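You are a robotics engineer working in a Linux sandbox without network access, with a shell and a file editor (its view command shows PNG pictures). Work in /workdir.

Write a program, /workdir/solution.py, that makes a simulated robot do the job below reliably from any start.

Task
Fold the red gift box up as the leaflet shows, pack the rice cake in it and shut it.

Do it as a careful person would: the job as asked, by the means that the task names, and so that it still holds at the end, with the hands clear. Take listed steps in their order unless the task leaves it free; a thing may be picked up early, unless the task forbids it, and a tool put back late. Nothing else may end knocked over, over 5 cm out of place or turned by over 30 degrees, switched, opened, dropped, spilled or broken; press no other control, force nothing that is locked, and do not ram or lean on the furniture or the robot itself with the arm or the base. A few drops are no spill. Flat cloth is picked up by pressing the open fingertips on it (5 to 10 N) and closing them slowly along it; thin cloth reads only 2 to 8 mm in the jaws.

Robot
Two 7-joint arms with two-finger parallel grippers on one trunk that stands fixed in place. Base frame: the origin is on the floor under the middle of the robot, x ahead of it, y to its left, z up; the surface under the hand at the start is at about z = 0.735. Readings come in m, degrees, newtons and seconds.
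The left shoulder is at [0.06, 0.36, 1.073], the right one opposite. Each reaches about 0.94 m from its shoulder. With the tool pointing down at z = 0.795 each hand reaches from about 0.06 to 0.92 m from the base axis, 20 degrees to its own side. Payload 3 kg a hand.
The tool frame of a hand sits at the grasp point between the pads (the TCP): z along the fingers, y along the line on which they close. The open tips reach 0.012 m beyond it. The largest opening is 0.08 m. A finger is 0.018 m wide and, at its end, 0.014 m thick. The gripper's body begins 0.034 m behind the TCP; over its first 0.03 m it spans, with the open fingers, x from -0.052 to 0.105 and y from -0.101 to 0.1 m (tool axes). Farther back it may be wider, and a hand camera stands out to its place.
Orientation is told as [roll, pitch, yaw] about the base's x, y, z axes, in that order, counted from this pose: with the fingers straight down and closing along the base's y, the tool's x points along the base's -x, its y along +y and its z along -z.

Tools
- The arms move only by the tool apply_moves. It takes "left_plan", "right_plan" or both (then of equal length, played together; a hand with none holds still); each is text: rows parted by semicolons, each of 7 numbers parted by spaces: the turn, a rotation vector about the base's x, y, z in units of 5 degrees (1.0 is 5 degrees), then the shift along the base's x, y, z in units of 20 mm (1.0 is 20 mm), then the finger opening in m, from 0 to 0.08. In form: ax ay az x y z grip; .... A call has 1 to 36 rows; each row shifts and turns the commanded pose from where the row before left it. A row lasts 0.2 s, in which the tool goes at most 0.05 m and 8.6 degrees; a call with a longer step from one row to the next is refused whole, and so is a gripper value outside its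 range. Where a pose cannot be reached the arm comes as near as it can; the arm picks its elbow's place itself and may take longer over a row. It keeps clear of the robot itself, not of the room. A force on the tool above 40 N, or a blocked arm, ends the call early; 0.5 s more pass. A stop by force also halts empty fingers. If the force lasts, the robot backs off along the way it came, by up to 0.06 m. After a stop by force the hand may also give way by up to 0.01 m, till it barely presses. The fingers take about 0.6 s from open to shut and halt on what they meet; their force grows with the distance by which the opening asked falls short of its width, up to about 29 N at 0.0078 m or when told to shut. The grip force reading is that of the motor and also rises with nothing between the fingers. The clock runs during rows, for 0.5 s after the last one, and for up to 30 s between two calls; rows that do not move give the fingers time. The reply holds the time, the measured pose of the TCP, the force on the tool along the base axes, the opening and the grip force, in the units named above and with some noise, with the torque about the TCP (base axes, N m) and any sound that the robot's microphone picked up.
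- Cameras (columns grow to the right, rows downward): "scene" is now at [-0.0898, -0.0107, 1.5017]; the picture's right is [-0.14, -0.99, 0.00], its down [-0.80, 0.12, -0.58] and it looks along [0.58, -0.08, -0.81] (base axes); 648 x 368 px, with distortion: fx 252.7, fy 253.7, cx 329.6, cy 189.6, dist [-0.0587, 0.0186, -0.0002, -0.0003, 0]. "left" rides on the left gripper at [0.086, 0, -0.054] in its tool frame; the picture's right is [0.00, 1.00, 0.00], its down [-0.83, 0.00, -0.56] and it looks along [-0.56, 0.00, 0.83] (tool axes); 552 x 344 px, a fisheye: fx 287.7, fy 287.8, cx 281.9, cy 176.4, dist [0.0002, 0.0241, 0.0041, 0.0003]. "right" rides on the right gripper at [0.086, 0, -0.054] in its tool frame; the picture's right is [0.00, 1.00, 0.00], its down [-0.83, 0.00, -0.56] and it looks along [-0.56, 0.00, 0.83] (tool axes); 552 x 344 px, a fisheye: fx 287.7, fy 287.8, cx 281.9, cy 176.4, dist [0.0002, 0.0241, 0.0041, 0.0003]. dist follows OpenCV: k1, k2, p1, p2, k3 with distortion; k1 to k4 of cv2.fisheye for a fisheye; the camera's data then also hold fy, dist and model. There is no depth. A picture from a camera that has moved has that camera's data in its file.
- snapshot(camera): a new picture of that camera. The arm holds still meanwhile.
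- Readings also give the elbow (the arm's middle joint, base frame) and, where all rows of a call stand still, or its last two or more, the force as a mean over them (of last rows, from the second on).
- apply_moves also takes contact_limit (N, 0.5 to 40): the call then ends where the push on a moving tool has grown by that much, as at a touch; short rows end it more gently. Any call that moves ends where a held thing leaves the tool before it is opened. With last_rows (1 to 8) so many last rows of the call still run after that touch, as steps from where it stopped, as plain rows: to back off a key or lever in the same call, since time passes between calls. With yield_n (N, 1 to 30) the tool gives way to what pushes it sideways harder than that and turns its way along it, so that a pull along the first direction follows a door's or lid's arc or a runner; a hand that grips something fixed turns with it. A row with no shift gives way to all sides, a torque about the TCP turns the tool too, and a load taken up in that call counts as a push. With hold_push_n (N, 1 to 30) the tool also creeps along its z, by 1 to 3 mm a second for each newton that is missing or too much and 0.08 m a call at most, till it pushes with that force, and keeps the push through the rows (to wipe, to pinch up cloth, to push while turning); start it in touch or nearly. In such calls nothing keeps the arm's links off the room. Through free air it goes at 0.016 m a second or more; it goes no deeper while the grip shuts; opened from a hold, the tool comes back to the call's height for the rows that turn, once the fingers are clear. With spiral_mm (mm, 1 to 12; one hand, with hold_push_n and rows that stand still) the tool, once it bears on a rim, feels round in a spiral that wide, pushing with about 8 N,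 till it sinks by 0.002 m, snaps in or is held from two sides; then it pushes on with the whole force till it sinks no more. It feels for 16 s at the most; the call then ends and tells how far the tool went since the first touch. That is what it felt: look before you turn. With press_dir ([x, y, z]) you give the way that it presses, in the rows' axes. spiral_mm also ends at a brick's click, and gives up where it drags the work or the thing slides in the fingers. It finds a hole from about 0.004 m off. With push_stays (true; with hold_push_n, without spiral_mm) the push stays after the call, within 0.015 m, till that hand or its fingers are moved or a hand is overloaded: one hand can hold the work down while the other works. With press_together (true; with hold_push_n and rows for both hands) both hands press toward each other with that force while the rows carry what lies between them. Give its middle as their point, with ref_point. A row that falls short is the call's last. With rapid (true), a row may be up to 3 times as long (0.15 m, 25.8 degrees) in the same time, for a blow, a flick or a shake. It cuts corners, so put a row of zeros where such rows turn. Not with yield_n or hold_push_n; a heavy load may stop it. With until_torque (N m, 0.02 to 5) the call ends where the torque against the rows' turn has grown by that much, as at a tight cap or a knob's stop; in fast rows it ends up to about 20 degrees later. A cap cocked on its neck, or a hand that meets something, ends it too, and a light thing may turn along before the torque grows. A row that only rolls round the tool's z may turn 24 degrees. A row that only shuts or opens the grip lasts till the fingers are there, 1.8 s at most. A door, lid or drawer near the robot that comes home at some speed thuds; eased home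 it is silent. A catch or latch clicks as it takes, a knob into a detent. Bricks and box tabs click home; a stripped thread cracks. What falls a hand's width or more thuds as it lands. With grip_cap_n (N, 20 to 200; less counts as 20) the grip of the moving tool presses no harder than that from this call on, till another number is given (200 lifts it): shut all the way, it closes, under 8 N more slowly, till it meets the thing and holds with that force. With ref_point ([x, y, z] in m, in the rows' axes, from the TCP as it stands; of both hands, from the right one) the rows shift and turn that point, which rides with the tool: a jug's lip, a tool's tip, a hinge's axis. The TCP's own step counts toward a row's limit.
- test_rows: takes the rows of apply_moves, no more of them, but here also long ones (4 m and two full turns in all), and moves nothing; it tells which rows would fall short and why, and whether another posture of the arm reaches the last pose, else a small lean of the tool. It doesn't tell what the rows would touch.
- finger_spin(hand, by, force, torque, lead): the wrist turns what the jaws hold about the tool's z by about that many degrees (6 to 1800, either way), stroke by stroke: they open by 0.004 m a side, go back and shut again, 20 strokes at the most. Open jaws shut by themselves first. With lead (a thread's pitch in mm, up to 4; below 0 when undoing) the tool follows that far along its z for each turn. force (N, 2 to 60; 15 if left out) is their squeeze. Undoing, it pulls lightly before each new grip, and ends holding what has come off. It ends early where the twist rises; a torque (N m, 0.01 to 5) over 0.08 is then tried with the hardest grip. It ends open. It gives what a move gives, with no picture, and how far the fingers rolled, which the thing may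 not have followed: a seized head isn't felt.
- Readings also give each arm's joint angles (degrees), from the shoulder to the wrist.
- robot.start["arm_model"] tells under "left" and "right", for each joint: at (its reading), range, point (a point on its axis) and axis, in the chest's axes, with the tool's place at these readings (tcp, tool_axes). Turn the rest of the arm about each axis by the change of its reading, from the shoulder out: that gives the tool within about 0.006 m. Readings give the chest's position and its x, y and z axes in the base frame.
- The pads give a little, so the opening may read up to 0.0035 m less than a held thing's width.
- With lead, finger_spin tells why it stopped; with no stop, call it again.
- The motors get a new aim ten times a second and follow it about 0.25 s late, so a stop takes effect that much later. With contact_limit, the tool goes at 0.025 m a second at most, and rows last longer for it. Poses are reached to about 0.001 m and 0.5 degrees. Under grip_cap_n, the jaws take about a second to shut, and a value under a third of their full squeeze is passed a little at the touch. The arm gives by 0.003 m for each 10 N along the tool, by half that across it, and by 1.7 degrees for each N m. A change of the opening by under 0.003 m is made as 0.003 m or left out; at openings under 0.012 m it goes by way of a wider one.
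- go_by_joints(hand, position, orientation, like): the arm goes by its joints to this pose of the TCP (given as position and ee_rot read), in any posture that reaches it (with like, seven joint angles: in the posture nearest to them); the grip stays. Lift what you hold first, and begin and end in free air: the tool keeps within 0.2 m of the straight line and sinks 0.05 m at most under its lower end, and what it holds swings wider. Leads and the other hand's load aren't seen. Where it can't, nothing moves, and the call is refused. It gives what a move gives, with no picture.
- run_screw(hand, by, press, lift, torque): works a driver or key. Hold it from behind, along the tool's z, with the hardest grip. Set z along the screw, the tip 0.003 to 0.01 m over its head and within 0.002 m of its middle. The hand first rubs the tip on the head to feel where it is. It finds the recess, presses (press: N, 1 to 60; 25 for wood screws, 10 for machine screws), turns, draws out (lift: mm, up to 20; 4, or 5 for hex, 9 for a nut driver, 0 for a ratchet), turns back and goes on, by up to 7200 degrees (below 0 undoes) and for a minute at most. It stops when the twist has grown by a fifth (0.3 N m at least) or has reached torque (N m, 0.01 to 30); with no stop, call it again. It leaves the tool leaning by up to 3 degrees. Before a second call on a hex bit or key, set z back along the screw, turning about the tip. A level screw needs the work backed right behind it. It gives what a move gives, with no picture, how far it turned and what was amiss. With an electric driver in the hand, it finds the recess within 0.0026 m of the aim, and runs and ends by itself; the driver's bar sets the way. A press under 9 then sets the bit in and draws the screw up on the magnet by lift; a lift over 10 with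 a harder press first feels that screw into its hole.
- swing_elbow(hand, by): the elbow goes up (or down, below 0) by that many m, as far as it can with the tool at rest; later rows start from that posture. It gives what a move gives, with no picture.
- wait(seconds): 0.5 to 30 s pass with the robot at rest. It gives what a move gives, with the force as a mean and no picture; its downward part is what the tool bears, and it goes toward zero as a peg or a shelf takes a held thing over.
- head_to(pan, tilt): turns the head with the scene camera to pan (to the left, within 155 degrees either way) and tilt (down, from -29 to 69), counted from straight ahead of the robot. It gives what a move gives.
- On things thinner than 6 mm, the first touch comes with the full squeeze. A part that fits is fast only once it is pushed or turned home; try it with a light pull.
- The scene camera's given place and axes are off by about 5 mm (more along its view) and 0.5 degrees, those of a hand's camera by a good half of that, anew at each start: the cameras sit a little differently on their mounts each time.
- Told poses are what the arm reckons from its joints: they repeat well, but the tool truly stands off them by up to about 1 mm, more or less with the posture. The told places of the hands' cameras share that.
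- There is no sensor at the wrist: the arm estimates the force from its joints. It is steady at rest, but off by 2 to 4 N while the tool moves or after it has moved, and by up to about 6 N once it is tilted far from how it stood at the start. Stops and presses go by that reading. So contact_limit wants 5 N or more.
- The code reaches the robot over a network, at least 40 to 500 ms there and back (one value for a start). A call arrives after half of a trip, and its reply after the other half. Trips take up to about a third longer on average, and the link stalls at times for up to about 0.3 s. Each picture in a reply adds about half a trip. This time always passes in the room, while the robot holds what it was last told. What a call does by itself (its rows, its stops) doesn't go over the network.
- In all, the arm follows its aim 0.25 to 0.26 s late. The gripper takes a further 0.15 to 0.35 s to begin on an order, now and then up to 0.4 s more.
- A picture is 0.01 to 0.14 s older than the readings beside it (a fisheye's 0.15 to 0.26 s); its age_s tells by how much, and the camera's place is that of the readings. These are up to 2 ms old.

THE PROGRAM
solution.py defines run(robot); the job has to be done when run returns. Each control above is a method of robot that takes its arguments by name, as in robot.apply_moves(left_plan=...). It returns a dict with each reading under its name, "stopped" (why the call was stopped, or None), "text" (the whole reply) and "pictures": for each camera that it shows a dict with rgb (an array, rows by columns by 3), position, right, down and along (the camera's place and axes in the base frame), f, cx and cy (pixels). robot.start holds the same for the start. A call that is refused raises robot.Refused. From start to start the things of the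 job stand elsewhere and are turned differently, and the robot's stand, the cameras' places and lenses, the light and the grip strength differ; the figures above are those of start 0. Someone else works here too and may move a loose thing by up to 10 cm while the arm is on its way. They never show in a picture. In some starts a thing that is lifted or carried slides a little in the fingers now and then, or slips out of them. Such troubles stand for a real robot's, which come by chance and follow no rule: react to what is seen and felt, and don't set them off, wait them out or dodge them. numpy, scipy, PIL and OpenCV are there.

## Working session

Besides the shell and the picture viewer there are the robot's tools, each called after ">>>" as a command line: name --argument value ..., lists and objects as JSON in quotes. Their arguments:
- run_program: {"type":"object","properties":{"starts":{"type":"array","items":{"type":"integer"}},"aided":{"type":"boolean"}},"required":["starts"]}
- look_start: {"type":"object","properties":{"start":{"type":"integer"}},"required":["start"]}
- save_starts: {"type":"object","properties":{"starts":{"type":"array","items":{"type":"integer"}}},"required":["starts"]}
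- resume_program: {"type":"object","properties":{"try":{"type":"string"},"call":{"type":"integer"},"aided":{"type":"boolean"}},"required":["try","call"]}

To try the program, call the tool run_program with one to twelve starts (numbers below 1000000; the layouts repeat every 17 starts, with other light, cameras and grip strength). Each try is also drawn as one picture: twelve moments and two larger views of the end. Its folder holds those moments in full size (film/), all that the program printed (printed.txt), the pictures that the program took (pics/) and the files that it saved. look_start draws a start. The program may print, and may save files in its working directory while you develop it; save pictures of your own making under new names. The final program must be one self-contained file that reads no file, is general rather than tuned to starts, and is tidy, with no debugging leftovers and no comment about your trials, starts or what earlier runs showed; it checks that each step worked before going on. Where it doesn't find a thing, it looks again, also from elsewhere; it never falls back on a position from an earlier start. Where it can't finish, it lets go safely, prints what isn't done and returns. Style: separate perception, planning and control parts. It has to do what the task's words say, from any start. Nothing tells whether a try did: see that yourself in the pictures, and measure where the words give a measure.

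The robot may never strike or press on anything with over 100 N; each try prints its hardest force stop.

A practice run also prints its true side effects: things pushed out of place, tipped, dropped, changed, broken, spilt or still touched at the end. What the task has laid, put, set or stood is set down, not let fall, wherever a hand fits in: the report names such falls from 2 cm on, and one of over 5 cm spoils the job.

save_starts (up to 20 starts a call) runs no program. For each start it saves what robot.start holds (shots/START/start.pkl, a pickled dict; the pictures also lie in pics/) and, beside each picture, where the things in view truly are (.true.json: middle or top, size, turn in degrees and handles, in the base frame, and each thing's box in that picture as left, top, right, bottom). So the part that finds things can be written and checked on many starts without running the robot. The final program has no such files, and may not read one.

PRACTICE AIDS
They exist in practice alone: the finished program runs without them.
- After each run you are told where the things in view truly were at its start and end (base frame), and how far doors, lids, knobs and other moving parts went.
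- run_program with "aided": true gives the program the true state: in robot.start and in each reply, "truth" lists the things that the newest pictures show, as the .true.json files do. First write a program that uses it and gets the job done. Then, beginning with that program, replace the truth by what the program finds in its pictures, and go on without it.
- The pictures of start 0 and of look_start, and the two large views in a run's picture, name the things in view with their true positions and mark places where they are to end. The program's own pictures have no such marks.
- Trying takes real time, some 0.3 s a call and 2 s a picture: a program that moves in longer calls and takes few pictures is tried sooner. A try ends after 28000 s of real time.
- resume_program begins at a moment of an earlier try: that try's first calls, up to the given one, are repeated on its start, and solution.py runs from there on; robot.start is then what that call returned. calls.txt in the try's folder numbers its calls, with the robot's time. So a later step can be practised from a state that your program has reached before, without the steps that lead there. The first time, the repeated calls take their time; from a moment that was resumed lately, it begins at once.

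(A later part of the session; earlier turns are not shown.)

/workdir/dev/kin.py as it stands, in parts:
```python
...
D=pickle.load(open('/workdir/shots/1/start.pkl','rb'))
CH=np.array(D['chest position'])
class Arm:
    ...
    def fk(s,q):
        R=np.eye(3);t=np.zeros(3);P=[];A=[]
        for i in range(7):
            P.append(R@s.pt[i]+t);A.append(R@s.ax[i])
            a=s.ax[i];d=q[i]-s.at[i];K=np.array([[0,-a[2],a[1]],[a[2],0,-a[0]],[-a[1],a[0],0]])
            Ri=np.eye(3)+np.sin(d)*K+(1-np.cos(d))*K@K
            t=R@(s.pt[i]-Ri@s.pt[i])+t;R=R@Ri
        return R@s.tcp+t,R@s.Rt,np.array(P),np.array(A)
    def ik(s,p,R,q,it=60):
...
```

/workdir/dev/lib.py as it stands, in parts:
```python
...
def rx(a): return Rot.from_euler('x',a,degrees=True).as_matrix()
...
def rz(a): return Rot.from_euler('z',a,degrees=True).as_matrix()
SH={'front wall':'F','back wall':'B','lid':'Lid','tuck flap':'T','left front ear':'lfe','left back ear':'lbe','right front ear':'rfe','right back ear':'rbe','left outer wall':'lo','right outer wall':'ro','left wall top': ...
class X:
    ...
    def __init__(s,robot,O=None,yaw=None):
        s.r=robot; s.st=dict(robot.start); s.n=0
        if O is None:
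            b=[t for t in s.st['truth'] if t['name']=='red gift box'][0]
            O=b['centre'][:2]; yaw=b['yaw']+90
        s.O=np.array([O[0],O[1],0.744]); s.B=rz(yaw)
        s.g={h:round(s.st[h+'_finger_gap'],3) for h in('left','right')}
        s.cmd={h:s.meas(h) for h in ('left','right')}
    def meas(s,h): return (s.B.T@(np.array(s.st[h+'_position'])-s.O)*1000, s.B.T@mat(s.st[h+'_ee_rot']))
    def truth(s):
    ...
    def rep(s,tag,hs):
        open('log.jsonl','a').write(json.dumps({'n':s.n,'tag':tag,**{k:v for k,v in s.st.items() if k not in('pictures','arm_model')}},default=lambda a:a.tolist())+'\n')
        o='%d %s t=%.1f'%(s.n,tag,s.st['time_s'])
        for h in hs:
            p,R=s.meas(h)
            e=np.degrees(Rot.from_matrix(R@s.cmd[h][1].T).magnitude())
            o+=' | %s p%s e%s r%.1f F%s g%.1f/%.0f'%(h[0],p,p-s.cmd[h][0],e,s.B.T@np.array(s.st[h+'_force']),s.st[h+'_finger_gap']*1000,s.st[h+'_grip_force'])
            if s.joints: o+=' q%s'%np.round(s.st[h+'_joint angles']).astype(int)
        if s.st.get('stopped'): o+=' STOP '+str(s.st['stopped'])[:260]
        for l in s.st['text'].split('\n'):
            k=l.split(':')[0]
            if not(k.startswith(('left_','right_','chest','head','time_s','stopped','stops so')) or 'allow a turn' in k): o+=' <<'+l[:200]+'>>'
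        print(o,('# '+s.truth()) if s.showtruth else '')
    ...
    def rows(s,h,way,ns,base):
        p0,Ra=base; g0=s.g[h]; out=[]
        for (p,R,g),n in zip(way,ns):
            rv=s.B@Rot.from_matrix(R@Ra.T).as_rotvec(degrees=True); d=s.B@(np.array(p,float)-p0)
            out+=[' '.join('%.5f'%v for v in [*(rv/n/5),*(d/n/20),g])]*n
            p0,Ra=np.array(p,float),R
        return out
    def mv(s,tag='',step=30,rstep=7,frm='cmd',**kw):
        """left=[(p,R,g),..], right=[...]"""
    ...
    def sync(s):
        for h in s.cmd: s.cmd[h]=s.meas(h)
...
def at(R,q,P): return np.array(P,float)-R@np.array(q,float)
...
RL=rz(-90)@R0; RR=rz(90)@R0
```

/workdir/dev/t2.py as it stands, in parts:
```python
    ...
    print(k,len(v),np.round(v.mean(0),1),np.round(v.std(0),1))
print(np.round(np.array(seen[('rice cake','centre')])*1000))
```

View /workdir/dev/m1.png

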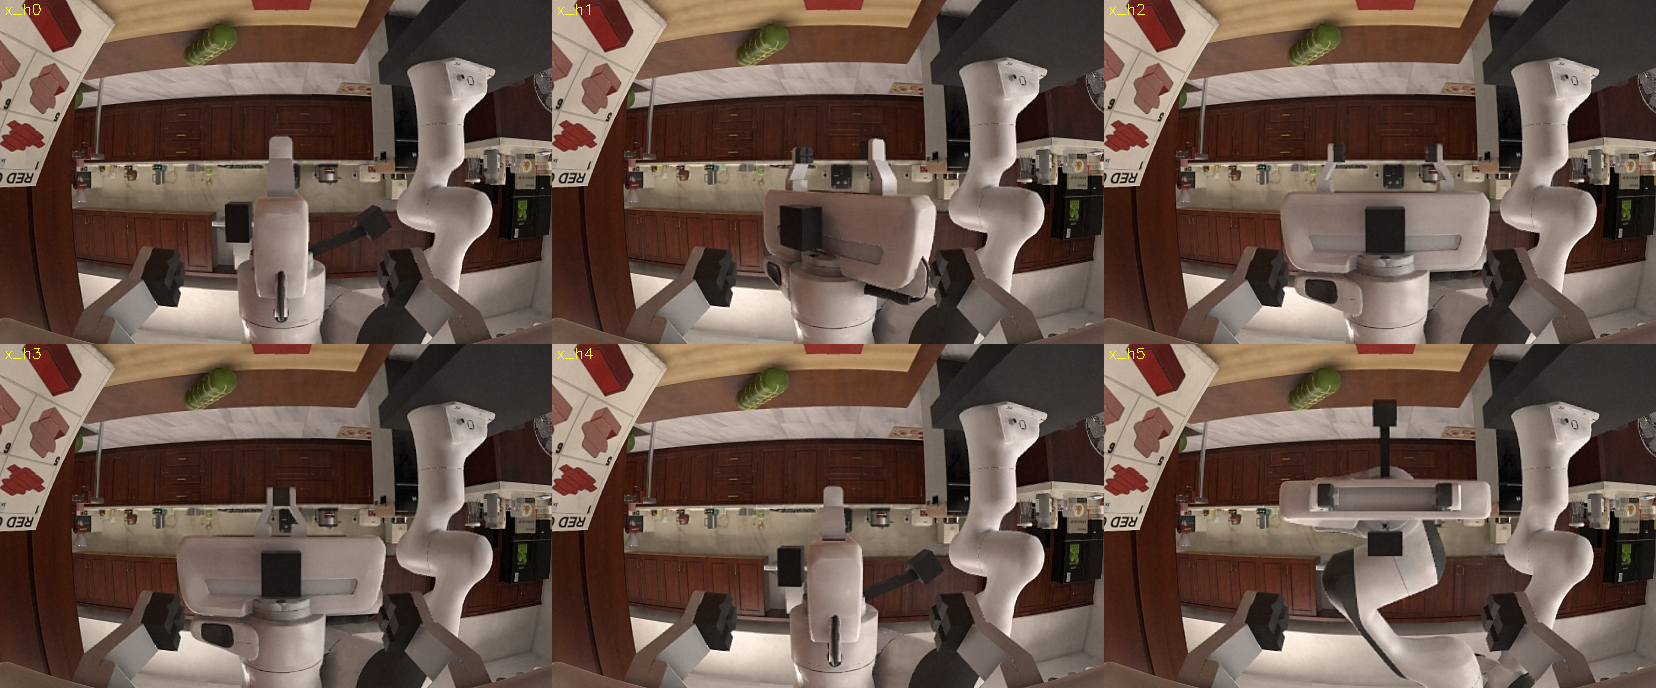

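```bash
mkdir -p /workdir/dev && cd /workdir && cat > dev/model.py <<'E'
"""Rough offline model (own measurements) of the blank and two floating hands, with the robot's call interface."""
import numpy as np, mujoco, pickle, json, cv2, copy
from scipy.spatial.transform import Rotation as Rot
from scipy.spatial import ConvexHull
import sys; sys.path.insert(0,'/workdir/dev')
from kin import Arm
R0=np.diag([-1.,1,-1])
def V(a): return ' '.join('%.6f'%v for v in np.ravel(a))
def prism(poly,z0,z1): return [(x,y,z) for x,y in poly for z in (z0,z1)]
def rectp(u0,u1,v0,v1): return [(u0,v0),(u1,v0),(u1,v1),(u0,v1)]
def panels():
    P={'floor':(None,None,None,rectp(-46.5,46.5,-98.3,98.3),0)}
    P['F']=('floor',(-46.5,0),(0,1),rectp(-105,-46.5,-95,95),190)
    P['B']=('floor',(46.5,0),(0,-1),rectp(46.5,105.3,-95,95),190)
    P['Lid']=('B',(105.3,0),(0,-1),rectp(105.3,195.1,-87,87),174)
    t=[(195.1,82),(225,82),(234,80),(241,75),(245.5,67),(247,59)]
    P['T']=('Lid',(195.1,0),(0,-1),t+[(u,-v) for u,v in t],164)
    for n,s in (('l',1),('r',-1)):
        ear=[(49.5,95),(49.5,132),(52.5,135),(86.5,135),(101,111),(102.5,95)]
        P[n+'fe']=('F',(-76,95*s),(s,0),[(-u,v*s) for u,v in ear],55)
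        P[n+'be']=('B',(76,95*s),(s,0),[(u,v*s) for u,v in ear],55)
        P[n+'w']=('Lid',(150,87*s),(s,0),[(u,v*s) for u,v in [(108,87),(110,99),(116,110),(125,120),(136,128),(148,134),(170,134),(187,87)]],79)
        P[n+'o']=('floor',(0,98.3*s),(s,0),[(u,v*s) for u,v in [(-46,98.3),(46,98.3),(47.3,157.4),(-47.3,157.4)]],93)
        P[n+'t']=(n+'o',(0,157.4*s),(s,0),rectp(-43,43,157.4*s,164.2*s),86)
        P[n+'i']=(n+'t',(0,164.2*s),(s,0),[(u,v*s) for u,v in [(-43,164.2),(43,164.2),(40.5,221.5),(-40.5,221.5)]],86)
    return P
LONG={'F':'front wall','B':'back wall','Lid':'lid','T':'tuck flap'}
for n,w in (('l','left'),('r','right')):
    LONG.update({n+'fe':w+' front ear',n+'be':w+' back ear',n+'w':w+' lid wing',n+'o':w+' outer wall',n+'t':w+' wall top',n+'i':w+' inner wall'})
def cyl(r,z0,z1,n=12): return [(r*np.cos(a),r*np.sin(a),z) for a in np.arange(n)*2*np.pi/n for z in (z0,z1)]
def boxv(x,y,z): return [(a,b,c) for a in x for b in y for c in z]
HAND={'body':boxv((-17,17),(-97,97),(-34,))+boxv((-20,20),(-101,101),(-39,))+boxv((-21,21),(-97,97),(-95,))+cyl(32,-93,-107),
      'black':boxv((-52,-28),(-17,17),(-48,-88)),
      'cam':[(96+a*0.83-c*0.56*0,b,-60+c) for a,b,c in boxv((-12,12),(-11,11),(-13,15))],
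      'stalk':boxv((25,),(-4.5,4.5),(-86,-95))+boxv((88,),(-4.5,4.5),(-60,-69)),
      'l7':cyl(44,-107,-250)}
def finger(s):
    tip=[(x,y*s,z) for x,z in [(-9,-6),(9,-6),(-9,8.5),(9,8.5),(-8,11),(8,11),(-5.5,12.2),(5.5,12.2)] for y in (0,14 if z<9 else 13)]
    sh=boxv((-9,9),(7*s,14*s),(-5,))+boxv((-10.5,10.5),(11*s,26*s),(-25,-34))
    return {'tip':tip,'shank':sh}
class Refused(Exception): pass
class Model:
    Refused=Refused
    def __init__(s,start=0,mu=0.45,my=1.5,seed=0,noise=0.0,arms=True):
        s.rng=np.random.default_rng(seed); s.noise=noise; s.use_arms=arms
        D=pickle.load(open('/workdir/shots/%d/start.pkl'%start,'rb')); th={}
        for c in ('scene','left','right'):
            for t in json.load(open('/workdir/shots/%d/pics/000_%s.true.json'%(start,c)))['things']: th[t['name']]=t
        b=th['red gift box']; s.O=np.array([*b['centre'][:2],0.744]); s.yaw=b['yaw']+90; ck=th['rice cake']
        s.P=P=panels(); s.mesh={}
        def mesh(n,v): s.mesh[n]=np.array(v,float)/1000; return n
        def body(n):
            par,piv,ax,poly,w=P[n]; o=np.array(piv if piv else (0,0),float); po=np.array(P[par][1] if par and P[par][1] else (0,0),float)
            mesh(n,prism(np.array(poly)-o,-1.4,1.4))
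            if par: x='<body name="%s" pos="%s 0"><joint name="%s" axis="%s 0" range="-140 140" armature="2e-6" damping="%g" frictionloss="%g"/>'%(n,V((o-po)/1000),n,V(ax),w*2e-5,w*my*1e-3*0.06)
            else: x='<body name="floor" pos="%s" euler="0 0 %g"><freejoint/>'%(V(s.O+[0,0,0.0014]),s.yaw)
            x+='<geom name="%s" type="mesh" mesh="%s" density="165" contype="1" conaffinity="7"/>'%(n,n)
            return x+''.join(body(k) for k in P if P[k][0]==n)+'</body>'
        X=body('floor'); act=''; eq=''
        for h in ('left','right'):
            c=h[0].upper()
            X+='<body name="%s" gravcomp="1"><inertial pos="0 0 0" mass="2" diaginertia=".02 .02 .02"/>'%h
            for i,a in enumerate(np.eye(3)):
                X+='<joint name="%s%d" type="slide" axis="%s" damping="130"/>'%(c,i,V(a)); act+='<position joint="%s%d" kp="3000"/>'%(c,i)
            for i,a in enumerate(np.eye(3)[::-1]):
                X+='<joint name="%s%d" axis="%s" damping="1.6"/>'%(c,i+3,V(a)); act+='<position joint="%s%d" kp="34"/>'%(c,i+3)
            X+='<body name="%stool" quat="0 0 1 0" gravcomp="1">'%c
            for k,v in HAND.items(): X+='<geom name="%s" type="mesh" mesh="%s" mass="0.001" contype="2" conaffinity="4"/>'%(c+k,mesh(c+k,v))
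            for sg,nm in ((1,'+'),(-1,'-')):
                X+='<body name="%sf%s" gravcomp="1"><joint name="%sf%s" type="slide" axis="0 %d 0" range="0 0.04" damping="40" armature="0.2"/>'%(c,nm,c,nm,sg)
                for k,v in finger(sg).items(): X+='<geom name="%s" type="mesh" mesh="%s" mass="0.01" contype="2" conaffinity="4" condim="4"/>'%(c+k+nm,mesh(c+k+nm,v))
                X+='</body>'
            X+='</body></body>'; act+='<position joint="%sf+" kp="15000" forcerange="-64 64"/>'%c; eq+='<joint joint1="%sf+" joint2="%sf-" solref="0.004 1" solimp="0.99 0.999 0.001"/>'%(c,c)
        st={'board':boxv((-125,495),(-275,275),(-9,0)),'table':boxv((-165,560),(-700,600),(-40,-9)),'leaf':boxv((267,271),(-210,210),(0,))+boxv((458,462),(-210,210),(265,))}
        X+='<body name="env" pos="%s" euler="0 0 %g">'%(V(s.O),s.yaw)+''.join('<geom name="%s" type="mesh" mesh="%s" contype="4" conaffinity="0"/>'%(k,mesh(k,v)) for k,v in st.items())+'</body>'
        cake=[(x,23*k*np.cos(a),20.5*k*np.sin(a)) for x,k in ((-71,.55),(-62,1),(62,1),(71,.55)) for a in (np.arange(12)+.5)*np.pi/6]
        X+='<body name="cake" pos="%s" euler="0 0 %g"><freejoint/><geom name="cake" type="mesh" mesh="%s" mass="0.2" contype="5" conaffinity="7"/></body>'%(V(np.array(ck['centre'])+[0,0,.002]),ck['yaw'],mesh('cake',cake))
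        xml='<mujoco><option timestep="0.002" integrator="implicitfast" cone="elliptic" impratio="10"/><default><geom friction="%g 0.003 0.0001" solref="0.004 1" solimp="0.95 0.99 0.001"/><joint solreflimit="0.004 1" solreffriction="0.004 1" solimpfriction="0.99 0.999 0.001"/></default><asset>%s</asset><worldbody>%s</worldbody><equality>%s</equality><actuator>%s</actuator></mujoco>'%(mu,''.join('<mesh name="%s" vertex="%s"/>'%(k,V(v)) for k,v in s.mesh.items()),X,eq,act)
        s.m=m=mujoco.MjModel.from_xml_string(xml); s.d=d=mujoco.MjData(m)
        s.names=[k for k in P if k!='floor']; s.jid=np.array([m.joint(k).id for k in s.names]); s.qa=m.jnt_qposadr[s.jid]
        s.My=np.array([P[k][4] for k in s.names])*my*1e-3; s.mx=np.zeros(len(s.names)); s.mn=s.mx.copy(); s.creep=s.mx.copy(); s.latched=set()
        s.cmd={}; s.gap={}; s.arm={}; s.q={}; s.off={}; s.aim={}
        for i,h in enumerate(('left','right')):
            s.cmd[h]=(np.array(D[h+'_position']),Rot.from_euler('xyz',D[h+'_ee_rot'],degrees=True).as_matrix()); s.gap[h]=0.08; s.off[h]=np.zeros(3)
            c=s.coords(h,*s.cmd[h],np.zeros(6)); a=m.jnt_qposadr[m.joint(h[0].upper()+'0').id]; d.qpos[a:a+6]=c; d.qpos[a+6:a+8]=0.04
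            d.ctrl[7*i:7*i+7]=[*c,0.04]; s.arm[h]=Arm(h); s.q[h]=np.radians(D[h+'_joint angles'])
        s.gn=[m.geom(i).name for i in range(m.ngeom)]; s.log={}; s.frames=[]; s.heard=[]; s.notes=[]
        s.tris={k:(v,ConvexHull(v).simplices) for k,v in s.mesh.items()}
        s.advance(0.5); s.start=s.reply(None); s.start['arm_model']=D['arm_model']; s.start['chest position']=D['chest position']; s.start['chest axes']=D['chest axes']
    def coords(s,h,p,R,prev):
        e=Rot.from_matrix(R).as_euler('ZYX'); e[0]+=np.round((prev[3]-e[0])/2/np.pi)*2*np.pi
        return np.r_[p+s.off[h],e]
    def creases(s,dt):
        th=np.degrees(s.d.qpos[s.qa]); s.mx=np.maximum(s.mx,th); s.mn=np.minimum(s.mn,th)
        rest=np.clip(0.52*(s.mx-11),0,None)+np.clip(0.52*(s.mn+11),None,0)+s.creep
        s.creep+=np.where((rest<68)&(s.mx>11),(th-rest)*dt/150,0); rest=np.minimum(rest,68)
        span=np.maximum(np.maximum(s.mx-rest,rest-s.mn*(s.mn<-11)-1e3*(s.mn>=-11)),13)
        k=s.My/np.radians(span)
        for n in 'lr':
            ix=[s.names.index(n+c) for c in 'oti']
            if n not in s.latched and abs(th[ix[0]]-90)<10 and th[ix[1]]+th[ix[2]]>173: s.latched.add(n); s.heard.append('click')
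            if n in s.latched: rest[ix]=90; k[ix]=3
        s.m.qpos_spring[s.qa]=np.radians(rest); s.m.jnt_stiffness[s.jid]=k
    def force(s,h):
        i=0 if h=='left' else 7; a=s.m.jnt_qposadr[s.m.joint(h[0].upper()+'0').id]; v=s.m.jnt_dofadr[s.m.joint(h[0].upper()+'0').id]
        return s.d.qfrc_constraint[v:v+3].copy()
    def advance(s,t,path=None,limit=None):
        d=s.d; f6=np.zeros(6); n=int(round(t/0.02)); f0={h:s.force(h) for h in s.cmd}
        for j in range(n):
            if path:
                for i,h in enumerate(('left','right')):
                    if h in path:
                        a,b,g=path[h]; d.ctrl[7*i:7*i+6]=a+(b-a)*(j+1)/n; s.gap[h]=g
            for i,h in enumerate(('left','right')):
                g=s.gap[h]/2 if s.gap[h]>0 else -0.005; d.ctrl[7*i+6]+=np.clip(g-d.ctrl[7*i+6],-0.0013,0.0013)
            s.creases(0.02); mujoco.mj_step(s.m,d,10)
            tot={}
            for k in range(d.ncon):
                a,b=sorted((s.gn[d.contact.geom1[k]],s.gn[d.contact.geom2[k]]))
                if 'board' in (a,b) and (a in s.P or b in s.P or 'cake' in (a,b)) or (a,b)==('cake','table'): continue
                mujoco.mj_contactForce(s.m,d,k,f6); tot[a+'/'+b]=tot.get(a+'/'+b,0)+f6[0]
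            for k,v in tot.items(): s.log[k]=max(s.log.get(k,0),v)
            for h in s.cmd:
                f=s.force(h)
                if path and np.linalg.norm(f)>40 and np.linalg.norm(f0[h])<=40: return 'force on the tool passed its limit (%s hand)'%h
                if path and limit and h in path and np.linalg.norm(f-f0[h])>limit: return 'contact (%s hand)'%h
    def pose(s,h):
        b=s.d.body(h); return b.xpos-s.off[h],b.xmat.reshape(3,3).copy()
    def capsules(s,h):
        p,R,P,A=s.arm[h].fk(s.q[h]); w=P[4]; top=p-R[:,2]*0.207
        return [(P[0],P[2],.07),(P[2],P[3],.07),(P[3],P[3]+(w-P[3])*.45,.065),(P[3]+(w-P[3])*.45+A[5]*.05,w+A[5]*.07,.045),(w-A[5]*.0,w+A[5]*.08,.052),(w,top,.052),(top-R[:,2]*.01,p-R[:,2]*.14,.046)]
    def track(s):
        for h in s.cmd:
            if not s.use_arms: continue
            a=s.arm[h]; p,R=s.cmd[h]; q=s.q[h]
            _,_,P,A=a.fk(q); J=np.vstack([np.cross(A,p-P).T,A.T]); nv=np.linalg.svd(J)[2][-1]
            x=(q-a.rng.mean(1))/(np.ptp(a.rng,axis=1)/2); g=-np.sign(x)*np.abs(x)**7*0.5; g[2]-=0.05*q[2]
            q,e=a.ik(p,R@R0,np.clip(q+nv*np.clip(nv@g,-.06,.06),*a.rng.T),30); s.q[h]=q
            if e>1e-3: s.log['!reach'+h[0]]=max(s.log.get('!reach'+h[0],0),e*1000)
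            mg=np.degrees(np.minimum(q-a.rng[:,0],a.rng[:,1]-q))
            if mg.min()<3: s.log['!q%d%s'%(mg.argmin()+1,h[0])]=1
        G=[[s.m.geom(c+k).id for k in ['body','black','cam','l7','shank+','shank-']] for c in 'LR']
        if np.linalg.norm(s.cmd['left'][0]-s.cmd['right'][0])<0.45:
            dist,i,j=min((mujoco.mj_geomDistance(s.m,s.d,i,j,0.03,None),i,j) for i in G[0] for j in G[1])
            if dist<0.012: k='!'+s.gn[i]+'/'+s.gn[j]; s.log[k]=min(s.log.get(k,99),dist*1000)
        if s.use_arms:
            t=np.linspace(0,1,7)[:,None]; S=[]
            for h in s.cmd:
                C=s.capsules(h); S.append((np.vstack([a+(b-a)*t for a,b,r in C]),np.repeat([r for a,b,r in C],7)))
            dist=(np.linalg.norm(S[0][0][:,None]-S[1][0][None],axis=2)-S[0][1][:,None]-S[1][1][None]).min()
            if dist<0.015: s.log['!arms']=min(s.log.get('!arms',99),dist*1000)
            B=Rot.from_euler('z',s.yaw,degrees=True).as_matrix()
            for h,(pts,r) in zip('lr',S):
                L=(pts-s.O)@B; e=np.clip((L[:,0]-.267)*.585+L[:,2]*.811,0,.327)
                dd=np.sqrt((L[:,0]-.267-e*.585)**2+(L[:,2]-e*.811)**2+np.clip(np.abs(L[:,1])-.21,0,None)**2)-r
                if dd.min()<0.012: s.log['!leaf'+h]=min(s.log.get('!leaf'+h,99),dd.min()*1000)
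    def apply_moves(s,left_plan=None,right_plan=None,contact_limit=None,**kw):
        s.log={}; s.heard=[]; rows={h:[np.array(r.split(),float) for r in p.split(';')] for h,p in (('left',left_plan),('right',right_plan)) if p}
        n=len(next(iter(rows.values()))); assert n<=36 and all(len(r)==n for r in rows.values()); stop=None; k3=3 if kw.get('rapid') else 1
        for h in rows:
            for r in rows[h]:
                if np.linalg.norm(r[:3])*5>8.6*k3 or np.linalg.norm(r[3:6])*20>50*k3 or not 0<=r[6]<=0.08: raise Refused('step too long %s'%r)
        for k in range(n):
            path={}; T=0.2
            for h in rows:
                r=rows[h][k]; i=0 if h=='left' else 7; p,R=s.cmd[h]
                s.cmd[h]=(p+r[3:6]*.02,Rot.from_rotvec(r[:3]*5,degrees=True).as_matrix()@R)
                if s.noise: w=min(1,np.linalg.norm(r[3:6])*20/60); s.off[h]=s.off[h]*np.sqrt(1-w)+np.sqrt(w)*s.rng.normal(0,s.noise/1000,3)
                path[h]=(s.d.ctrl[i:i+6].copy(),s.coords(h,*s.cmd[h],s.d.ctrl[i:i+6]),r[6])
                if contact_limit: T=max(T,np.linalg.norm(r[3:6])*.02/.025)
            if all(np.abs(rows[h][k][:6]).max()<1e-6 for h in rows): T=max([T]+[abs(rows[h][k][6]-s.gap[h])/.13+.1 for h in rows])
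            stop=s.advance(T,path,contact_limit)
            if stop:
                stop='stopped in row %d: %s'%(k+1,stop)
                for h in rows:
                    i=0 if h=='left' else 7; s.cmd[h]=s.pose(h); s.d.ctrl[i:i+6]=s.coords(h,*s.cmd[h],s.d.ctrl[i:i+6])
                break
            s.track()
            if s.film: s.frames.append(s.shapes())
        s.advance(0.3); s.d.time+=0.5
        return s.reply(stop)
    film=False
    def wait(s,seconds): s.log={}; s.advance(seconds); return s.reply(None)
    def snapshot(s,camera): s.log={}; s.d.time+=0.1; r=s.reply(None); r['pictures']={camera:{'rgb':np.zeros((4,4,3),np.uint8)}}; return r
    def head_to(s,**k): s.d.time+=1; return s.reply(None)
    def reply(s,stop):
        r={'stopped':stop,'time_s':s.d.time,'pictures':{}}
        for i,h in enumerate(('left','right')):
            p,R=s.pose(h); a=s.m.jnt_qposadr[s.m.joint(h[0].upper()+'f+').id]
            r.update({h+'_position':p.tolist(),h+'_ee_rot':Rot.from_matrix(R).as_euler('xyz',degrees=True).tolist(),h+'_force':s.force(h).tolist(),h+'_finger_gap':float(s.d.qpos[a:a+2].sum()),h+'_grip_force':abs(s.d.actuator_force[7*i+6])/2,h+'_joint angles':np.degrees(s.q[h]).tolist()})
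        T=[]
        for b,n,o in (('floor','red gift box',-90),('cake','rice cake',0)):
            M=s.d.body(b).xmat.reshape(3,3); T.append({'name':n,'centre':s.d.body(b).xpos.tolist(),'yaw':np.degrees(np.arctan2(M[1,0],M[0,0]))+o,'tilt':round(np.degrees(np.arccos(min(1,M[2,2]))))})
        r['truth']=T+[{'name':'red gift box '+LONG[k],'now':np.degrees(s.d.qpos[a])} for k,a in zip(s.names,s.qa)]
        r['text']='model: '+' '.join('%s=%.0f'%kv for kv in sorted(s.log.items()) if kv[1]>0.3 or kv[0][0]=='!')+(' heard: a click' if s.heard else '')
        return r
    def shapes(s):
        out=[]
        for k,(v,tr) in s.tris.items():
            b=s.d.body(s.m.geom(k).bodyid[0]); out.append((k,v@b.xmat.reshape(3,3).T+b.xpos,tr))
        return out
    def view(s,shapes,az,el,c=(0,0,.06),W=420,H=330,scale=800):
        a,e=np.radians([az+s.yaw,el]); f=np.array([np.cos(a)*np.cos(e),np.sin(a)*np.cos(e),-np.sin(e)]); r=np.array([np.sin(a),-np.cos(a),0]); dn=np.cross(f,r)
        C=s.d.body('floor').xpos+Rot.from_euler('z',s.yaw,degrees=True).apply(c); im=np.full((H,W,3),235,np.uint8); zb=np.full((H,W),9.,np.float32); idb=np.zeros((H,W),np.int16)
        for gi,(k,v,tr) in enumerate(shapes):
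            col=(60,60,220) if k in s.P else (60,170,60) if k=='cake' else (140,190,220) if k=='board' else (90,110,150) if k=='table' else (240,240,240) if k=='leaf' else (70,70,70) if k[1:4] in('tip','bla','cam','sta') else (240,200,170) if k[0]=='L' else (170,230,240)
            if k[1:] in('fe','be','w','i') or k=='T': col=(110,120,250)
            q=(v-C)@np.array([r,dn,f]).T; px=q[:,:2]*scale+[W/2,H/2]
            for t in tr:
                n=np.cross(q[t[1]]-q[t[0]],q[t[2]]-q[t[0]]); n/=np.linalg.norm(n)+1e-15
                if n@(q[t[0]]-q.mean(0))<0: n=-n
                if n[2]>-0.01: continue
                x0,y0=np.clip(np.floor(px[t].min(0)).astype(int),0,[W,H]); x1,y1=np.clip(np.ceil(px[t].max(0)).astype(int)+1,0,[W,H])
                if x1<=x0 or y1<=y0: continue
                mk=np.zeros((y1-y0,x1-x0),np.uint8); cv2.fillConvexPoly(mk,np.round((px[t]-[x0,y0])*16).astype(np.int32),1,shift=4)
                z=q[t[0],2]-(n[0]*(np.arange(x0,x1)[None]-px[t[0],0])+n[1]*(np.arange(y0,y1)[:,None]-px[t[0],1]))/scale/n[2]; z=np.clip(z,q[t,2].min(),q[t,2].max())
                mk=(mk>0)&(z<zb[y0:y1,x0:x1]); zb[y0:y1,x0:x1][mk]=z[mk]; idb[y0:y1,x0:x1][mk]=gi+1
                im[y0:y1,x0:x1][mk]=np.array(col)*(0.55+0.45*abs(n@[.3,.6,.74]))
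        im[1:,1:][(idb[1:,1:]!=idb[:-1,1:])|(idb[1:,1:]!=idb[1:,:-1])]=30
        return im
    def state(s): return copy.deepcopy({k:getattr(s,k) for k in('d','mx','mn','creep','latched','cmd','gap','q','off')})
    def restore(s,st):
        for k,v in copy.deepcopy(st).items(): setattr(s,k,v)
E
cat > dev/t3.py <<'E'
import sys,time; sys.path.insert(0,'/workdir/dev')
from model import *; exec(open('/workdir/dev/lib.py').read())
r=Model(16); t=time.time()
x=X(r)
def F(v,z,a): R=rx(a)@RR; return (at(R,(-8.5,0,12),(0,v,z)),R,36)
def P(v,z,a): R=rx(a)@R0; return (at(R,(0,-40,12),(-24,v,z)),R,80)
x.mv('a',left=[((0,240,150),RL,36),((0,240,30),)],right=[((0,-300,200),),(None,)])
x.mv('a',left=[((0,240,12.5),),((0,151,12.5),)],step=8)
x.O[:2]=x.st['truth'][0]['centre'][:2]; x.sync()
Rl=rx(-15)@RL
x.mv('a',left=[((0,236,50),),((0,70,50),Rl,50),((0,70,25),)],right=[P(-228,100,24),P(-228,50,24),P(-228,10,24)])
x.mv('press',left=((0,70,11),),right=P(-228,-3,24),step=3)
x.mv('scoop',right=[P(-220,-3,24),P(-217,-1,26),P(-214,3,30)],step=2)
x.mv('scoop',right=[P(-206,10,33),P(-196,28,30)],step=4)
x.mv('scoop',right=[P(-182,50,25),P(-160,72,20)],step=4)
S=r.shapes()
x.mv('back',right=[P(-182,50,25),P(-200,20,25),P(-235,15,25),P(-260,60,10),F(-245,60,20),F(-240,12,20),F(-215,12,20)],step=12)
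print(time.time()-t,r.d.time)
cv2.imwrite('/workdir/dev/a.png',np.hstack([r.view(S,0,5),r.view(S,40,30),r.view(S,90,5)]))
E
cd dev && python3 t3.py
```

```text
1 a t=4.7 | l p[  0. 240.  30.] e[0. 0. 0.] r0.0 F[0. 0. 0.] g36.0/0 | r p[   0. -300.  200.] e[ 0.  0. -0.] r0.0 F[0. 0. 0.] g80.0/0 <<model: >> # box[-0.  -0.   1.4] y-87 t0
2 a t=8.5 | l p[ -0.  151.1  12.5] e[-0.   0.1  0. ] r0.0 F[-0.   0.2  0.1] g36.0/0 <<model: Ltip+/li=1 Ltip-/li=1>> # box[  6.1 -79.9   1.4] y-85 t0
3 a t=11.7 | l p[ 0.  69.9 25. ] e[ 0.  -0.1 -0. ] r0.0 F[0. 0. 0.] g50.0/0 | r p[ -24.  -196.3   37.2] e[-0.  0.  0.] r0.0 F[0. 0. 0.] g80.0/0 <<model: >> # box[ 0.  -0.   1.4] y-85 t0
4 press t=13.5 | l p[ 0.  69.9 15.9] e[ 0.  -0.1  4.9] r0.1 F[-0.   0.  14.6] g50.0/0 | r p[ -24.  -196.3   24.2] e[-0.  0.  0.] r0.0 F[0. 0. 0.] g80.0/0 <<model: Ltip+/floor=8 Ltip-/floor=8>> # box[0.  0.  1.4] y-85 t0
5 scoop t=16.3 | r p[ -24.  -185.8   33.3] e[ 0.  -0.5 -0.1] r0.0 F[ 0.  -1.4 -0.2] g80.0/0 <<model: Ltip+/floor=8 Ltip-/floor=8 Rtip-/ri=5>> # box[-0.1  0.2  1.4] y-85 t0 ri=2 ro=5 rt=2
6 scoop t=18.9 | r p[ -24.  -167.5   58. ] e[ 0.  -0.2 -0.4] r0.1 F[ 0.  -0.3 -1.3] g80.0/0 <<model: Ltip+/floor=8 Ltip-/floor=8 Rtip-/ri=2>> # box[-0.1  0.3  1.5] y-85 t0 ri=6 ro=16 rt=7
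7 scoop t=22.7 | r p[ -24.  -126.9   96.8] e[ 0.  -0.4 -0.2] r0.0 F[ 0.  -1.4 -0.1] g80.0/0 <<model: Ltip+/floor=8 Ltip-/floor=8 Rtip-/ri=1>> # box[-0.1  0.4  1.5] y-85 t0 ri=6 ro=47 rt=7
8 back t=30.3 | r p[   0.  -227.1   20.4] e[ 0. -0.  0.] r0.0 F[0. 0. 0.] g36.0/0 <<model: Ltip+/floor=8 Ltip-/floor=8 Rtip-/ri=1>> # box[-0.1  0.3  1.4] y-85 t0 ro=20
5.140002965927124 30.299999999994572
```

View /workdir/dev/a.png

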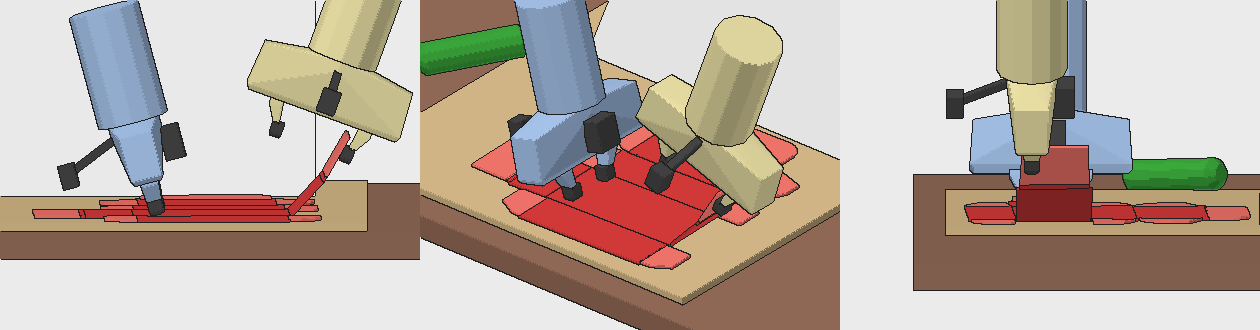

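```bash
cd /workdir
python3 - <<'E'
import json,numpy as np
for s in range(17):
    th={}
    for c in ['scene','left','right']:
        for t in json.load(open(f'shots/{s}/pics/000_{c}.true.json'))['things']: th[t['name']]=t
    b=th['red gift box'];k=th['rice cake'];a=np.radians(b['yaw']+90)
    R=np.array([[np.cos(a),np.sin(a)],[-np.sin(a),np.cos(a)]]);p=R@(np.array(k['centre'][:2])-b['centre'][:2])*1000
    y=(k['yaw']-b['yaw']-90+90)%180-90;d=np.array([np.cos(np.radians(y)),np.sin(np.radians(y))])*50
    print(s,b['centre'][:2],b['yaw']+90,'cake',p.round(),'yaw',y,'ends',(p-d).round(),(p+d).round(),k['centre'],k['tilt'])
E
```

```text
0 [0.386, -0.192] 1.0 cake [107. 272.] yaw -4.0 ends [ 57. 276.] [157. 269.] [0.488, 0.082, 0.765] 0
1 [0.425, -0.085] -1.0 cake [133. 314.] yaw 51.0 ends [101. 276.] [164. 353.] [0.563, 0.227, 0.761] 6
2 [0.37, -0.021] 0.0 cake [176. 274.] yaw 41.0 ends [138. 241.] [214. 307.] [0.546, 0.253, 0.765] 0
3 [0.409, -0.23] 2.0 cake [150. 254.] yaw -36.0 ends [110. 283.] [190. 225.] [0.55, 0.029, 0.765] 0
4 [0.376, -0.14] 4.0 cake [129. 268.] yaw -15.0 ends [ 81. 281.] [177. 255.] [0.486, 0.136, 0.765] 0
5 [0.464, -0.135] 2.0 cake [151. 271.] yaw 9.0 ends [101. 263.] [200. 279.] [0.605, 0.141, 0.765] 0
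6 [0.434, -0.14] -1.0 cake [107. 237.] yaw 60.0 ends [ 82. 194.] [132. 280.] [0.545, 0.095, 0.765] 0
7 [0.617, -0.108] 47.0 cake [135. 191.] yaw 4.0 ends [ 85. 188.] [185. 195.] [0.569, 0.121, 0.765] 0
8 [0.432, -0.186] -3.0 cake [ 31. 401.] yaw 21.0 ends [-16. 383.] [ 78. 419.] [0.484, 0.213, 0.756] 0
9 [0.431, -0.131] -1.0 cake [121. 243.] yaw -52.0 ends [ 90. 283.] [152. 204.] [0.556, 0.11, 0.765] 0
10 [0.385, -0.126] 1.0 cake [130. 233.] yaw 13.0 ends [ 81. 222.] [179. 244.] [0.511, 0.109, 0.765] 0
11 [0.421, -0.139] 1.0 cake [181. 254.] yaw 63.0 ends [159. 209.] [204. 298.] [0.598, 0.118, 0.765] 0
12 [0.437, -0.17] 2.0 cake [ 54. 349.] yaw -4.0 ends [  4. 353.] [104. 346.] [0.479, 0.181, 0.756] 0
13 [0.42, -0.109] 1.0 cake [108. 231.] yaw 87.0 ends [105. 181.] [111. 281.] [0.524, 0.124, 0.765] 0
14 [0.383, -0.075] 1.0 cake [170. 253.] yaw 18.0 ends [123. 238.] [218. 269.] [0.549, 0.181, 0.765] 0
15 [0.364, -0.133] 2.0 cake [151. 240.] yaw -52.0 ends [121. 279.] [182. 200.] [0.507, 0.112, 0.765] 0
16 [0.476, -0.072] 3.0 cake [161. 308.] yaw -36.0 ends [121. 337.] [202. 279.] [0.621, 0.244, 0.761] 7
```

```bash
cd /workdir; mkdir -p src; cat > src/a_control.py <<'E'
"""Fold the gift box as its leaflet shows, pack the rice cake and shut the lid.

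Lengths are in mm and angles in degrees unless they go to the robot. Work is planned in the box
frame: origin on the board under the middle of the box floor, u toward the lid, v to the left, z up.
"""
from collections import namedtuple

import cv2
import numpy as np
from scipy import ndimage, optimize
from scipy.spatial.transform import Rotation

HANDS = ("left", "right")
FINGERS_DOWN = np.diag([-1.0, 1.0, -1.0])
TIP = 12.2  # how far the fingertips reach beyond the TCP

Pose = namedtuple("Pose", "point axes gap")


class Trouble(Exception):
    """A step did not go as planned."""


def turn(axis, angle):
    return Rotation.from_euler(axis, angle, degrees=True).as_matrix()


def cos_sin(angle):
    return np.cos(np.radians(angle)), np.sin(np.radians(angle))


def angle_between(axes, other):
    return np.degrees(np.arccos(np.clip((np.trace(axes @ other.T) - 1) / 2, -1, 1)))


class Frame:
    """A level frame on the board. Mirrored, it swaps left and right, hands included."""

    def __init__(self, origin, yaw, side=1):
        self.origin, self.yaw, self.side = np.array(origin, float), yaw, side
        self.flip = np.diag([1.0, side, 1.0])
        self.axes = turn("z", yaw) @ self.flip

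    def mirrored(self, side=-1):
        return Frame(self.origin, self.yaw, self.side * side)

    def moved(self, u=0.0, v=0.0, z=0.0, yaw=0.0):
        return Frame(self.to_base((u, v, z)), self.yaw + self.side * yaw, self.side)

    def to_base(self, points):
        return np.asarray(points, float) @ self.axes.T + self.origin

    def from_base(self, points):
        return (np.asarray(points, float) - self.origin) @ self.axes

    def hand(self, name):
        return name if self.side > 0 else HANDS[name == "left"]

    def pose_to_base(self, pose):
        return Pose(self.to_base(pose.point), self.axes @ pose.axes @ self.flip, pose.gap)

    def pose_from_base(self, pose):
        return Pose(self.from_base(pose.point), self.axes.T @ pose.axes @ self.flip, pose.gap)


# ---------------------------------------------------------------------------------------------
# Control
# ---------------------------------------------------------------------------------------------

FAST, BRISK, FOLD, SLOW = 45, 22, 10, 4  # mm a row
ROW_TURN, CALL_ROWS = 8.3, 36


def beat(step=FAST, rows=1, **ways):
    """One stretch that both hands play together; each way is a pose or a list of poses."""
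    return step, rows, {hand: [way] if isinstance(way, Pose) else list(way) for hand, way in ways.items()}


def blend(start, end, share):
    swing = Rotation.from_matrix(end.axes @ start.axes.T).as_rotvec()
    return Pose(start.point + share * (end.point - start.point),
                Rotation.from_rotvec(share * swing).as_matrix() @ start.axes, end.gap)


def rows_along(way, step):
    """How many rows it takes to reach each pose of a way from its first."""
    legs = [max(np.linalg.norm(b.point - a.point) / step, angle_between(a.axes, b.axes) / ROW_TURN, 1e-6)
            for a, b in zip(way, way[1:])]
    return np.concatenate([[0], np.cumsum(legs)])


def sample(way, marks, count):
    poses = []
    for mark in np.linspace(0, marks[-1], count + 1)[1:]:
        leg = min(np.searchsorted(marks, mark - 1e-9), len(way) - 1)
        poses.append(blend(way[leg - 1], way[leg], (mark - marks[leg - 1]) / (marks[leg] - marks[leg - 1])))
    return poses


def row_text(start, end):
    swing = Rotation.from_matrix(end.axes @ start.axes.T).as_rotvec(degrees=True)
    numbers = [*swing / 5, *(end.point - start.point) / 20, end.gap / 1000]
    return " ".join(f"{number:.5f}" for number in numbers)


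class Arms:
    """Plays planned beats on the robot and keeps track of where both hands were sent."""

    def __init__(self, robot):
        self.robot, self.reply = robot, robot.start
        self.aim = {hand: self.measured(hand) for hand in HANDS}

    def measured(self, hand):
        axes = Rotation.from_euler("xyz", self.reply[hand + "_ee_rot"], degrees=True).as_matrix() @ FINGERS_DOWN
        gap = float(np.clip(self.reply[hand + "_finger_gap"] * 1000, 0, 80))
        return Pose(np.array(self.reply[hand + "_position"]) * 1000, axes, gap)

    def aimed(self, frame, hand):
        return frame.pose_from_base(self.aim[frame.hand(hand)])

    def felt(self, frame, hand):
        return frame.pose_from_base(self.measured(frame.hand(hand)))

    def tracks(self, frame, beats):
        """The pose of each hand after every row, beginning with the present one."""
        tracks = {hand: [self.aim[hand]] for hand in HANDS}
        for step, least, ways in beats:
            ways = {frame.hand(hand): [tracks[frame.hand(hand)][-1]] + [frame.pose_to_base(pose) for pose in way]
                    for hand, way in ways.items()}
            marks = {hand: rows_along(way, step) for hand, way in ways.items()}
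            count = max([least] + [int(np.ceil(mark[-1] - 0.01)) for mark in marks.values()])
            for hand, track in tracks.items():
                track += sample(ways[hand], marks[hand], count) if hand in ways else [track[-1]] * count
        return tracks

    def play(self, frame, beats, **options):
        tracks = self.tracks(frame, beats)
        for first in range(0, len(tracks["left"]) - 1, CALL_ROWS):
            parts = {hand: track[first:first + CALL_ROWS + 1] for hand, track in tracks.items()}
            moving = [hand for hand, part in parts.items() if part[-1] is not part[0]] or HANDS
            plans = {hand + "_plan": ";".join(map(row_text, parts[hand], parts[hand][1:])) for hand in moving}
            self.reply = self.robot.apply_moves(**plans, **options)
            self.aim = {hand: part[-1] for hand, part in parts.items()}
            if self.reply["stopped"] or "out of reach" in self.reply["text"]:
                self.aim = {hand: self.measured(hand)._replace(gap=self.aim[hand].gap) for hand in HANDS}
                raise Trouble(self.reply["stopped"] or "a hand fell short")
E
cat > src/c_plan.py <<'E'


# ---------------------------------------------------------------------------------------------
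# Planning
# ---------------------------------------------------------------------------------------------

CARD = 2.8
HALF_WIDTH, HALF_LENGTH, WALL = 46.5, 98.3, 59.0
FRONT, BACK = (-HALF_WIDTH, CARD / 2), (HALF_WIDTH, CARD / 2)  # (u, z) of the two long creases


def attitude(yaw=0.0, back=0.0, side=0.0):
    """Tool axes. At yaw 0 the jaws close along v with the camera in front; the wrist leans to +u by back, to +v by side."""
    return turn("y", back) @ turn("x", -side) @ turn("z", yaw) @ FINGERS_DOWN


def put(spot, point, axes, gap):
    """The pose that brings a spot of the tool to a point."""
    return Pose(np.asarray(point, float) - axes @ np.asarray(spot, float), axes, gap)


def pad(finger, point, axes, gap):
    """The end of the pad of the finger on the tool's +y (1) or -y (-1) side is at the point."""
    return put((0, finger * gap / 2, TIP), point, axes, gap)


def tips(point, axes, gap):
    """The fingertips stand on the point, with their lowest corner at its height."""
    corners = np.array([(x, y, z) for x, z in ((-9, 8.5), (-5.5, TIP), (5.5, TIP), (9, 8.5))
                        for y in (-gap / 2 - 13, gap / 2 + 13)])
    pose = put((0, 0, TIP), point, axes, gap)
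    return shifted(pose, z=point[2] - (corners @ axes[2] + pose.point[2]).min())


def shifted(pose, u=0.0, v=0.0, z=0.0):
    return pose._replace(point=pose.point + (u, v, z))


def drawn_back(pose, distance):
    return pose._replace(point=pose.point - distance * pose.axes[:, 2])


def at_height(pose, z):
    return shifted(pose, z=z - pose.point[2])


def about(crease, radius, elevation, v):
    """A point at that radius from a long crease; elevation counts from +u."""
    c, s = cos_sin(elevation)
    return np.array([crease[0] + radius * c, v, crease[1] + radius * s])


def steps(start, end, size=12):
    return np.linspace(start, end, int(np.ceil(abs(end - start) / size)) + 1)


def slide_forward(distance):
    """Both hands push the far edges of the lid wings."""
    def pushers(u, z):
        return dict(left=tips((u, 110, z), attitude(-90, back=-12), 4), right=tips((u, -110, z), attitude(90, back=-12), 4))
    touch = 197
    return [beat(**pushers(touch + 6, 60)), beat(BRISK, **pushers(touch + 6, 8)), beat(SLOW, **pushers(touch + 6, -0.6)),
            beat(7, **pushers(touch - distance, -0.6)), beat(BRISK, **pushers(touch - distance + 4, 20))]


def front_scoop(u, z, back=-26):
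    return pad(-1, (u, 35, z), attitude(-90, back=back), 36)


def rear_holder(u, z):
    return tips((u, -45, z), attitude(180), 76)


def ease_back_crease(now):
    """With the back wall held down, lifting the front edge off the board's step leaves the lid standing clear of the board."""
    arc = [front_scoop(*about(BACK, 143, 180 - a, 0)[::2], back=-32) for a in steps(4, 40)]
    return [beat(left=[at_height(now["left"], 70), front_scoop(-112, 50)], right=[at_height(now["right"], 50), rear_holder(62, 30)]),
            beat(BRISK, left=front_scoop(-112, 6), right=rear_holder(62, 6)),
            beat(SLOW, left=front_scoop(-112, -3), right=rear_holder(62, -2.5)),
            beat(SLOW, left=[front_scoop(-104, -3), front_scoop(-100, 0, -28), front_scoop(-97, 5, -32)]),
            beat(14, left=arc), beat(BRISK, left=arc[::-1] + [front_scoop(-104, 2)])]


def fold_front_wall(now):
    arc = [front_scoop(*about(FRONT, 50, 180 - a, 0)[::2], back=-32) for a in steps(12, 132)]
    return [beat(FOLD, left=front_scoop(-104, -3), right=[rear_holder(62, 12), rear_holder(35, 14)]),
            beat(6, right=rear_holder(35, -4)),
            beat(SLOW, left=[front_scoop(-100, 0, -28), front_scoop(-97, 5, -32)]),
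            beat(8, left=arc), beat(rows=2),
            beat(BRISK, left=arc[::-1][:7] + [front_scoop(-90, 66, -32)]),
            beat(left=front_scoop(-80, 100, -20), right=rear_holder(35, 70))]


def fold_back_wall(now):
    def holder(z):
        return tips((0, 151, z), attitude(-90, side=25), 52)

    def scoop(radius, elevation):
        return pad(-1, about(BACK, radius, elevation, 50), attitude(90, back=30), 70)
    arc = [scoop(186, a) for a in steps(12, 140)]
    return [beat(left=[holder(90), holder(25)], right=[shifted(scoop(210, 8), z=80)]),
            beat(BRISK, left=holder(6), right=scoop(210, 5)),
            beat(FOLD, left=holder(-4), right=scoop(192, 5), rows=3),
            beat(BRISK, right=arc), beat(rows=2),
            beat(right=arc[::-1][:7] + [scoop(225, 62)]), beat(left=holder(60))]
E
cat > dev/off.py <<'E'
import sys,time,pickle,os; sys.path.insert(0,'/workdir/dev')
from model import Model,LONG
import numpy as np
np.set_printoptions(precision=0,suppress=True,linewidth=200)
for f in sorted(os.listdir('/workdir/src')):
    if f.endswith('.py'): exec(compile(open('/workdir/src/'+f).read(),f,'exec'))
SH={'red gift box '+v:k for k,v in LONG.items()}
def truth_frame(reply):
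    b=[t for t in reply['truth'] if t['name']=='red gift box'][0]
    return Frame((b['centre'][0]*1000,b['centre'][1]*1000,744),b['yaw']+90)
def angles(reply): return {SH[t['name']]:t['now'] for t in reply['truth'] if t['name'] in SH}
class T:
    def __init__(s,start,verbose=True,**kw):
        s.r=Model(start,**kw); s.a=Arms(s.r); s.f0=s.f=truth_frame(s.a.reply); s.pics=[]; s.verbose=verbose; s.start=start; s.flags={}
        am=s.r.apply_moves
        def w(**k):
            r=am(**k)
            for k,v in s.r.log.items(): s.acc[k]=(min if k[0]=='!' and 'reach' not in k else max)(s.acc.get(k,v),v)
            return r
        s.r.apply_moves=w; s.acc={}
    def now(s,f): return {h:s.a.aimed(f,h) for h in HANDS}
    def loc(s): s.f=truth_frame(s.a.reply)
    def do(s,plan,*args,side=1,film=None,views=((90,8),(35,35)),each=False,**kw):
        f=s.f.mirrored(side); beats=plan(s.now(f),*args) if 'now' in plan.__code__.co_varnames[:1] else plan(*args)
        for i,bs in enumerate([[b] for b in beats] if each else [beats]):
            s.acc={}; s.r.film=bool(film); s.r.frames=[]; err=''
            try: s.a.play(f,bs,**kw)
            except Trouble as e: err=' TROUBLE '+str(e)
            g=truth_frame(s.a.reply); A=angles(s.a.reply)
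            s.flags[plan.__name__+str(side)]=' '.join('%s=%.0f'%kv for kv in sorted(s.acc.items()) if kv[0][0]=='!')+err
            if s.verbose: print('%s%s t=%.0f d%s y%.1f t%d | %s | %s%s'%(plan.__name__,'.%d'%i if each else '',s.a.reply['time_s'],s.f.from_base(g.origin)[:2],g.yaw-s.f.yaw,s.a.reply['truth'][0]['tilt'],' '.join('%s=%.0f'%kv for kv in A.items() if abs(kv[1])>2.5),' '.join('%s=%.0f'%kv for kv in sorted(s.acc.items()) if kv[1]>0.3 or kv[0][0]=='!'),err))
            if film:
                F=s.r.frames
                for k in (np.linspace(0,len(F)-1,film+1)[1:] if isinstance(film,int) else [min(k,len(F)-1) for k in film]):
                    im=np.vstack([s.r.view(F[int(k)],*v,W=330,H=260,scale=750) for v in views]); cv2.putText(im,'%s %d'%(plan.__name__[:12],k),(2,12),0,0.45,(0,0,0)); s.pics.append(im)
    def sheet(s,n=5,name='a'):
        P=s.pics+[s.pics[0]*0]*(-len(s.pics)%n); cv2.imwrite('/workdir/dev/%s.png'%name,np.vstack([np.hstack(P[i:i+n]) for i in range(0,len(P),n)])); s.pics=[]
    def save(s,n): pickle.dump((s.r.state(),s.a.aim,s.a.reply,s.f.origin,s.f.yaw),open('/tmp/st_%s_%d.pkl'%(n,s.start),'wb'))
    def load(s,n):
        st,s.a.aim,s.a.reply,o,y=pickle.load(open('/tmp/st_%s_%d.pkl'%(n,s.start),'rb')); s.r.restore(st); s.f=Frame(o,y)
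E
cat > dev/o1.py <<'E'
exec(open('/workdir/dev/off.py').read())
t=T(1)
t.do(slide_forward,40,film=[14]); t.loc()
t.do(ease_back_crease,film=[18,26,34]); t.do(fold_front_wall,film=[12,20,26]); t.loc(); t.do(fold_back_wall,film=[19,30,41]); t.loc(); t.save('walls')
t.sheet()
E
python3 dev/o1.py
```

```text
slide_forward t=6 d[-40.   0.] y0.0 t0 |  | Ltip-/board=8 Ltip-/lw=2 Rtip+/board=8 Rtip+/rw=2
ease_back_crease t=14 d[1. 1.] y-0.5 t7 | B=7 | B/Rtip+=9 B/Rtip-=10 F/Ltip+=1 F/Ltip-=4 Rtip+/rbe=2
fold_front_wall t=22 d[13.  4.] y-6.6 t13 | F=56 B=13 | !Lbody/Rbody=6 !Lbody/Rl7=0 !Lshank+/Rbody=-6 !arms=6 B/Rtip+=5 B/Rtip-=7 F/Ltip+=1 F/Ltip-=9 Rtip+/floor=25 Rtip+/rbe=1 Rtip-/floor=22
fold_back_wall t=26 d[-1.  0.] y-0.0 t6 | F=55 B=13 | !Lbody/Rbody=8 !arms=15 Rbody/leaf=37 TROUBLE stopped in row 17: force on the tool passed its limit (right hand)
```

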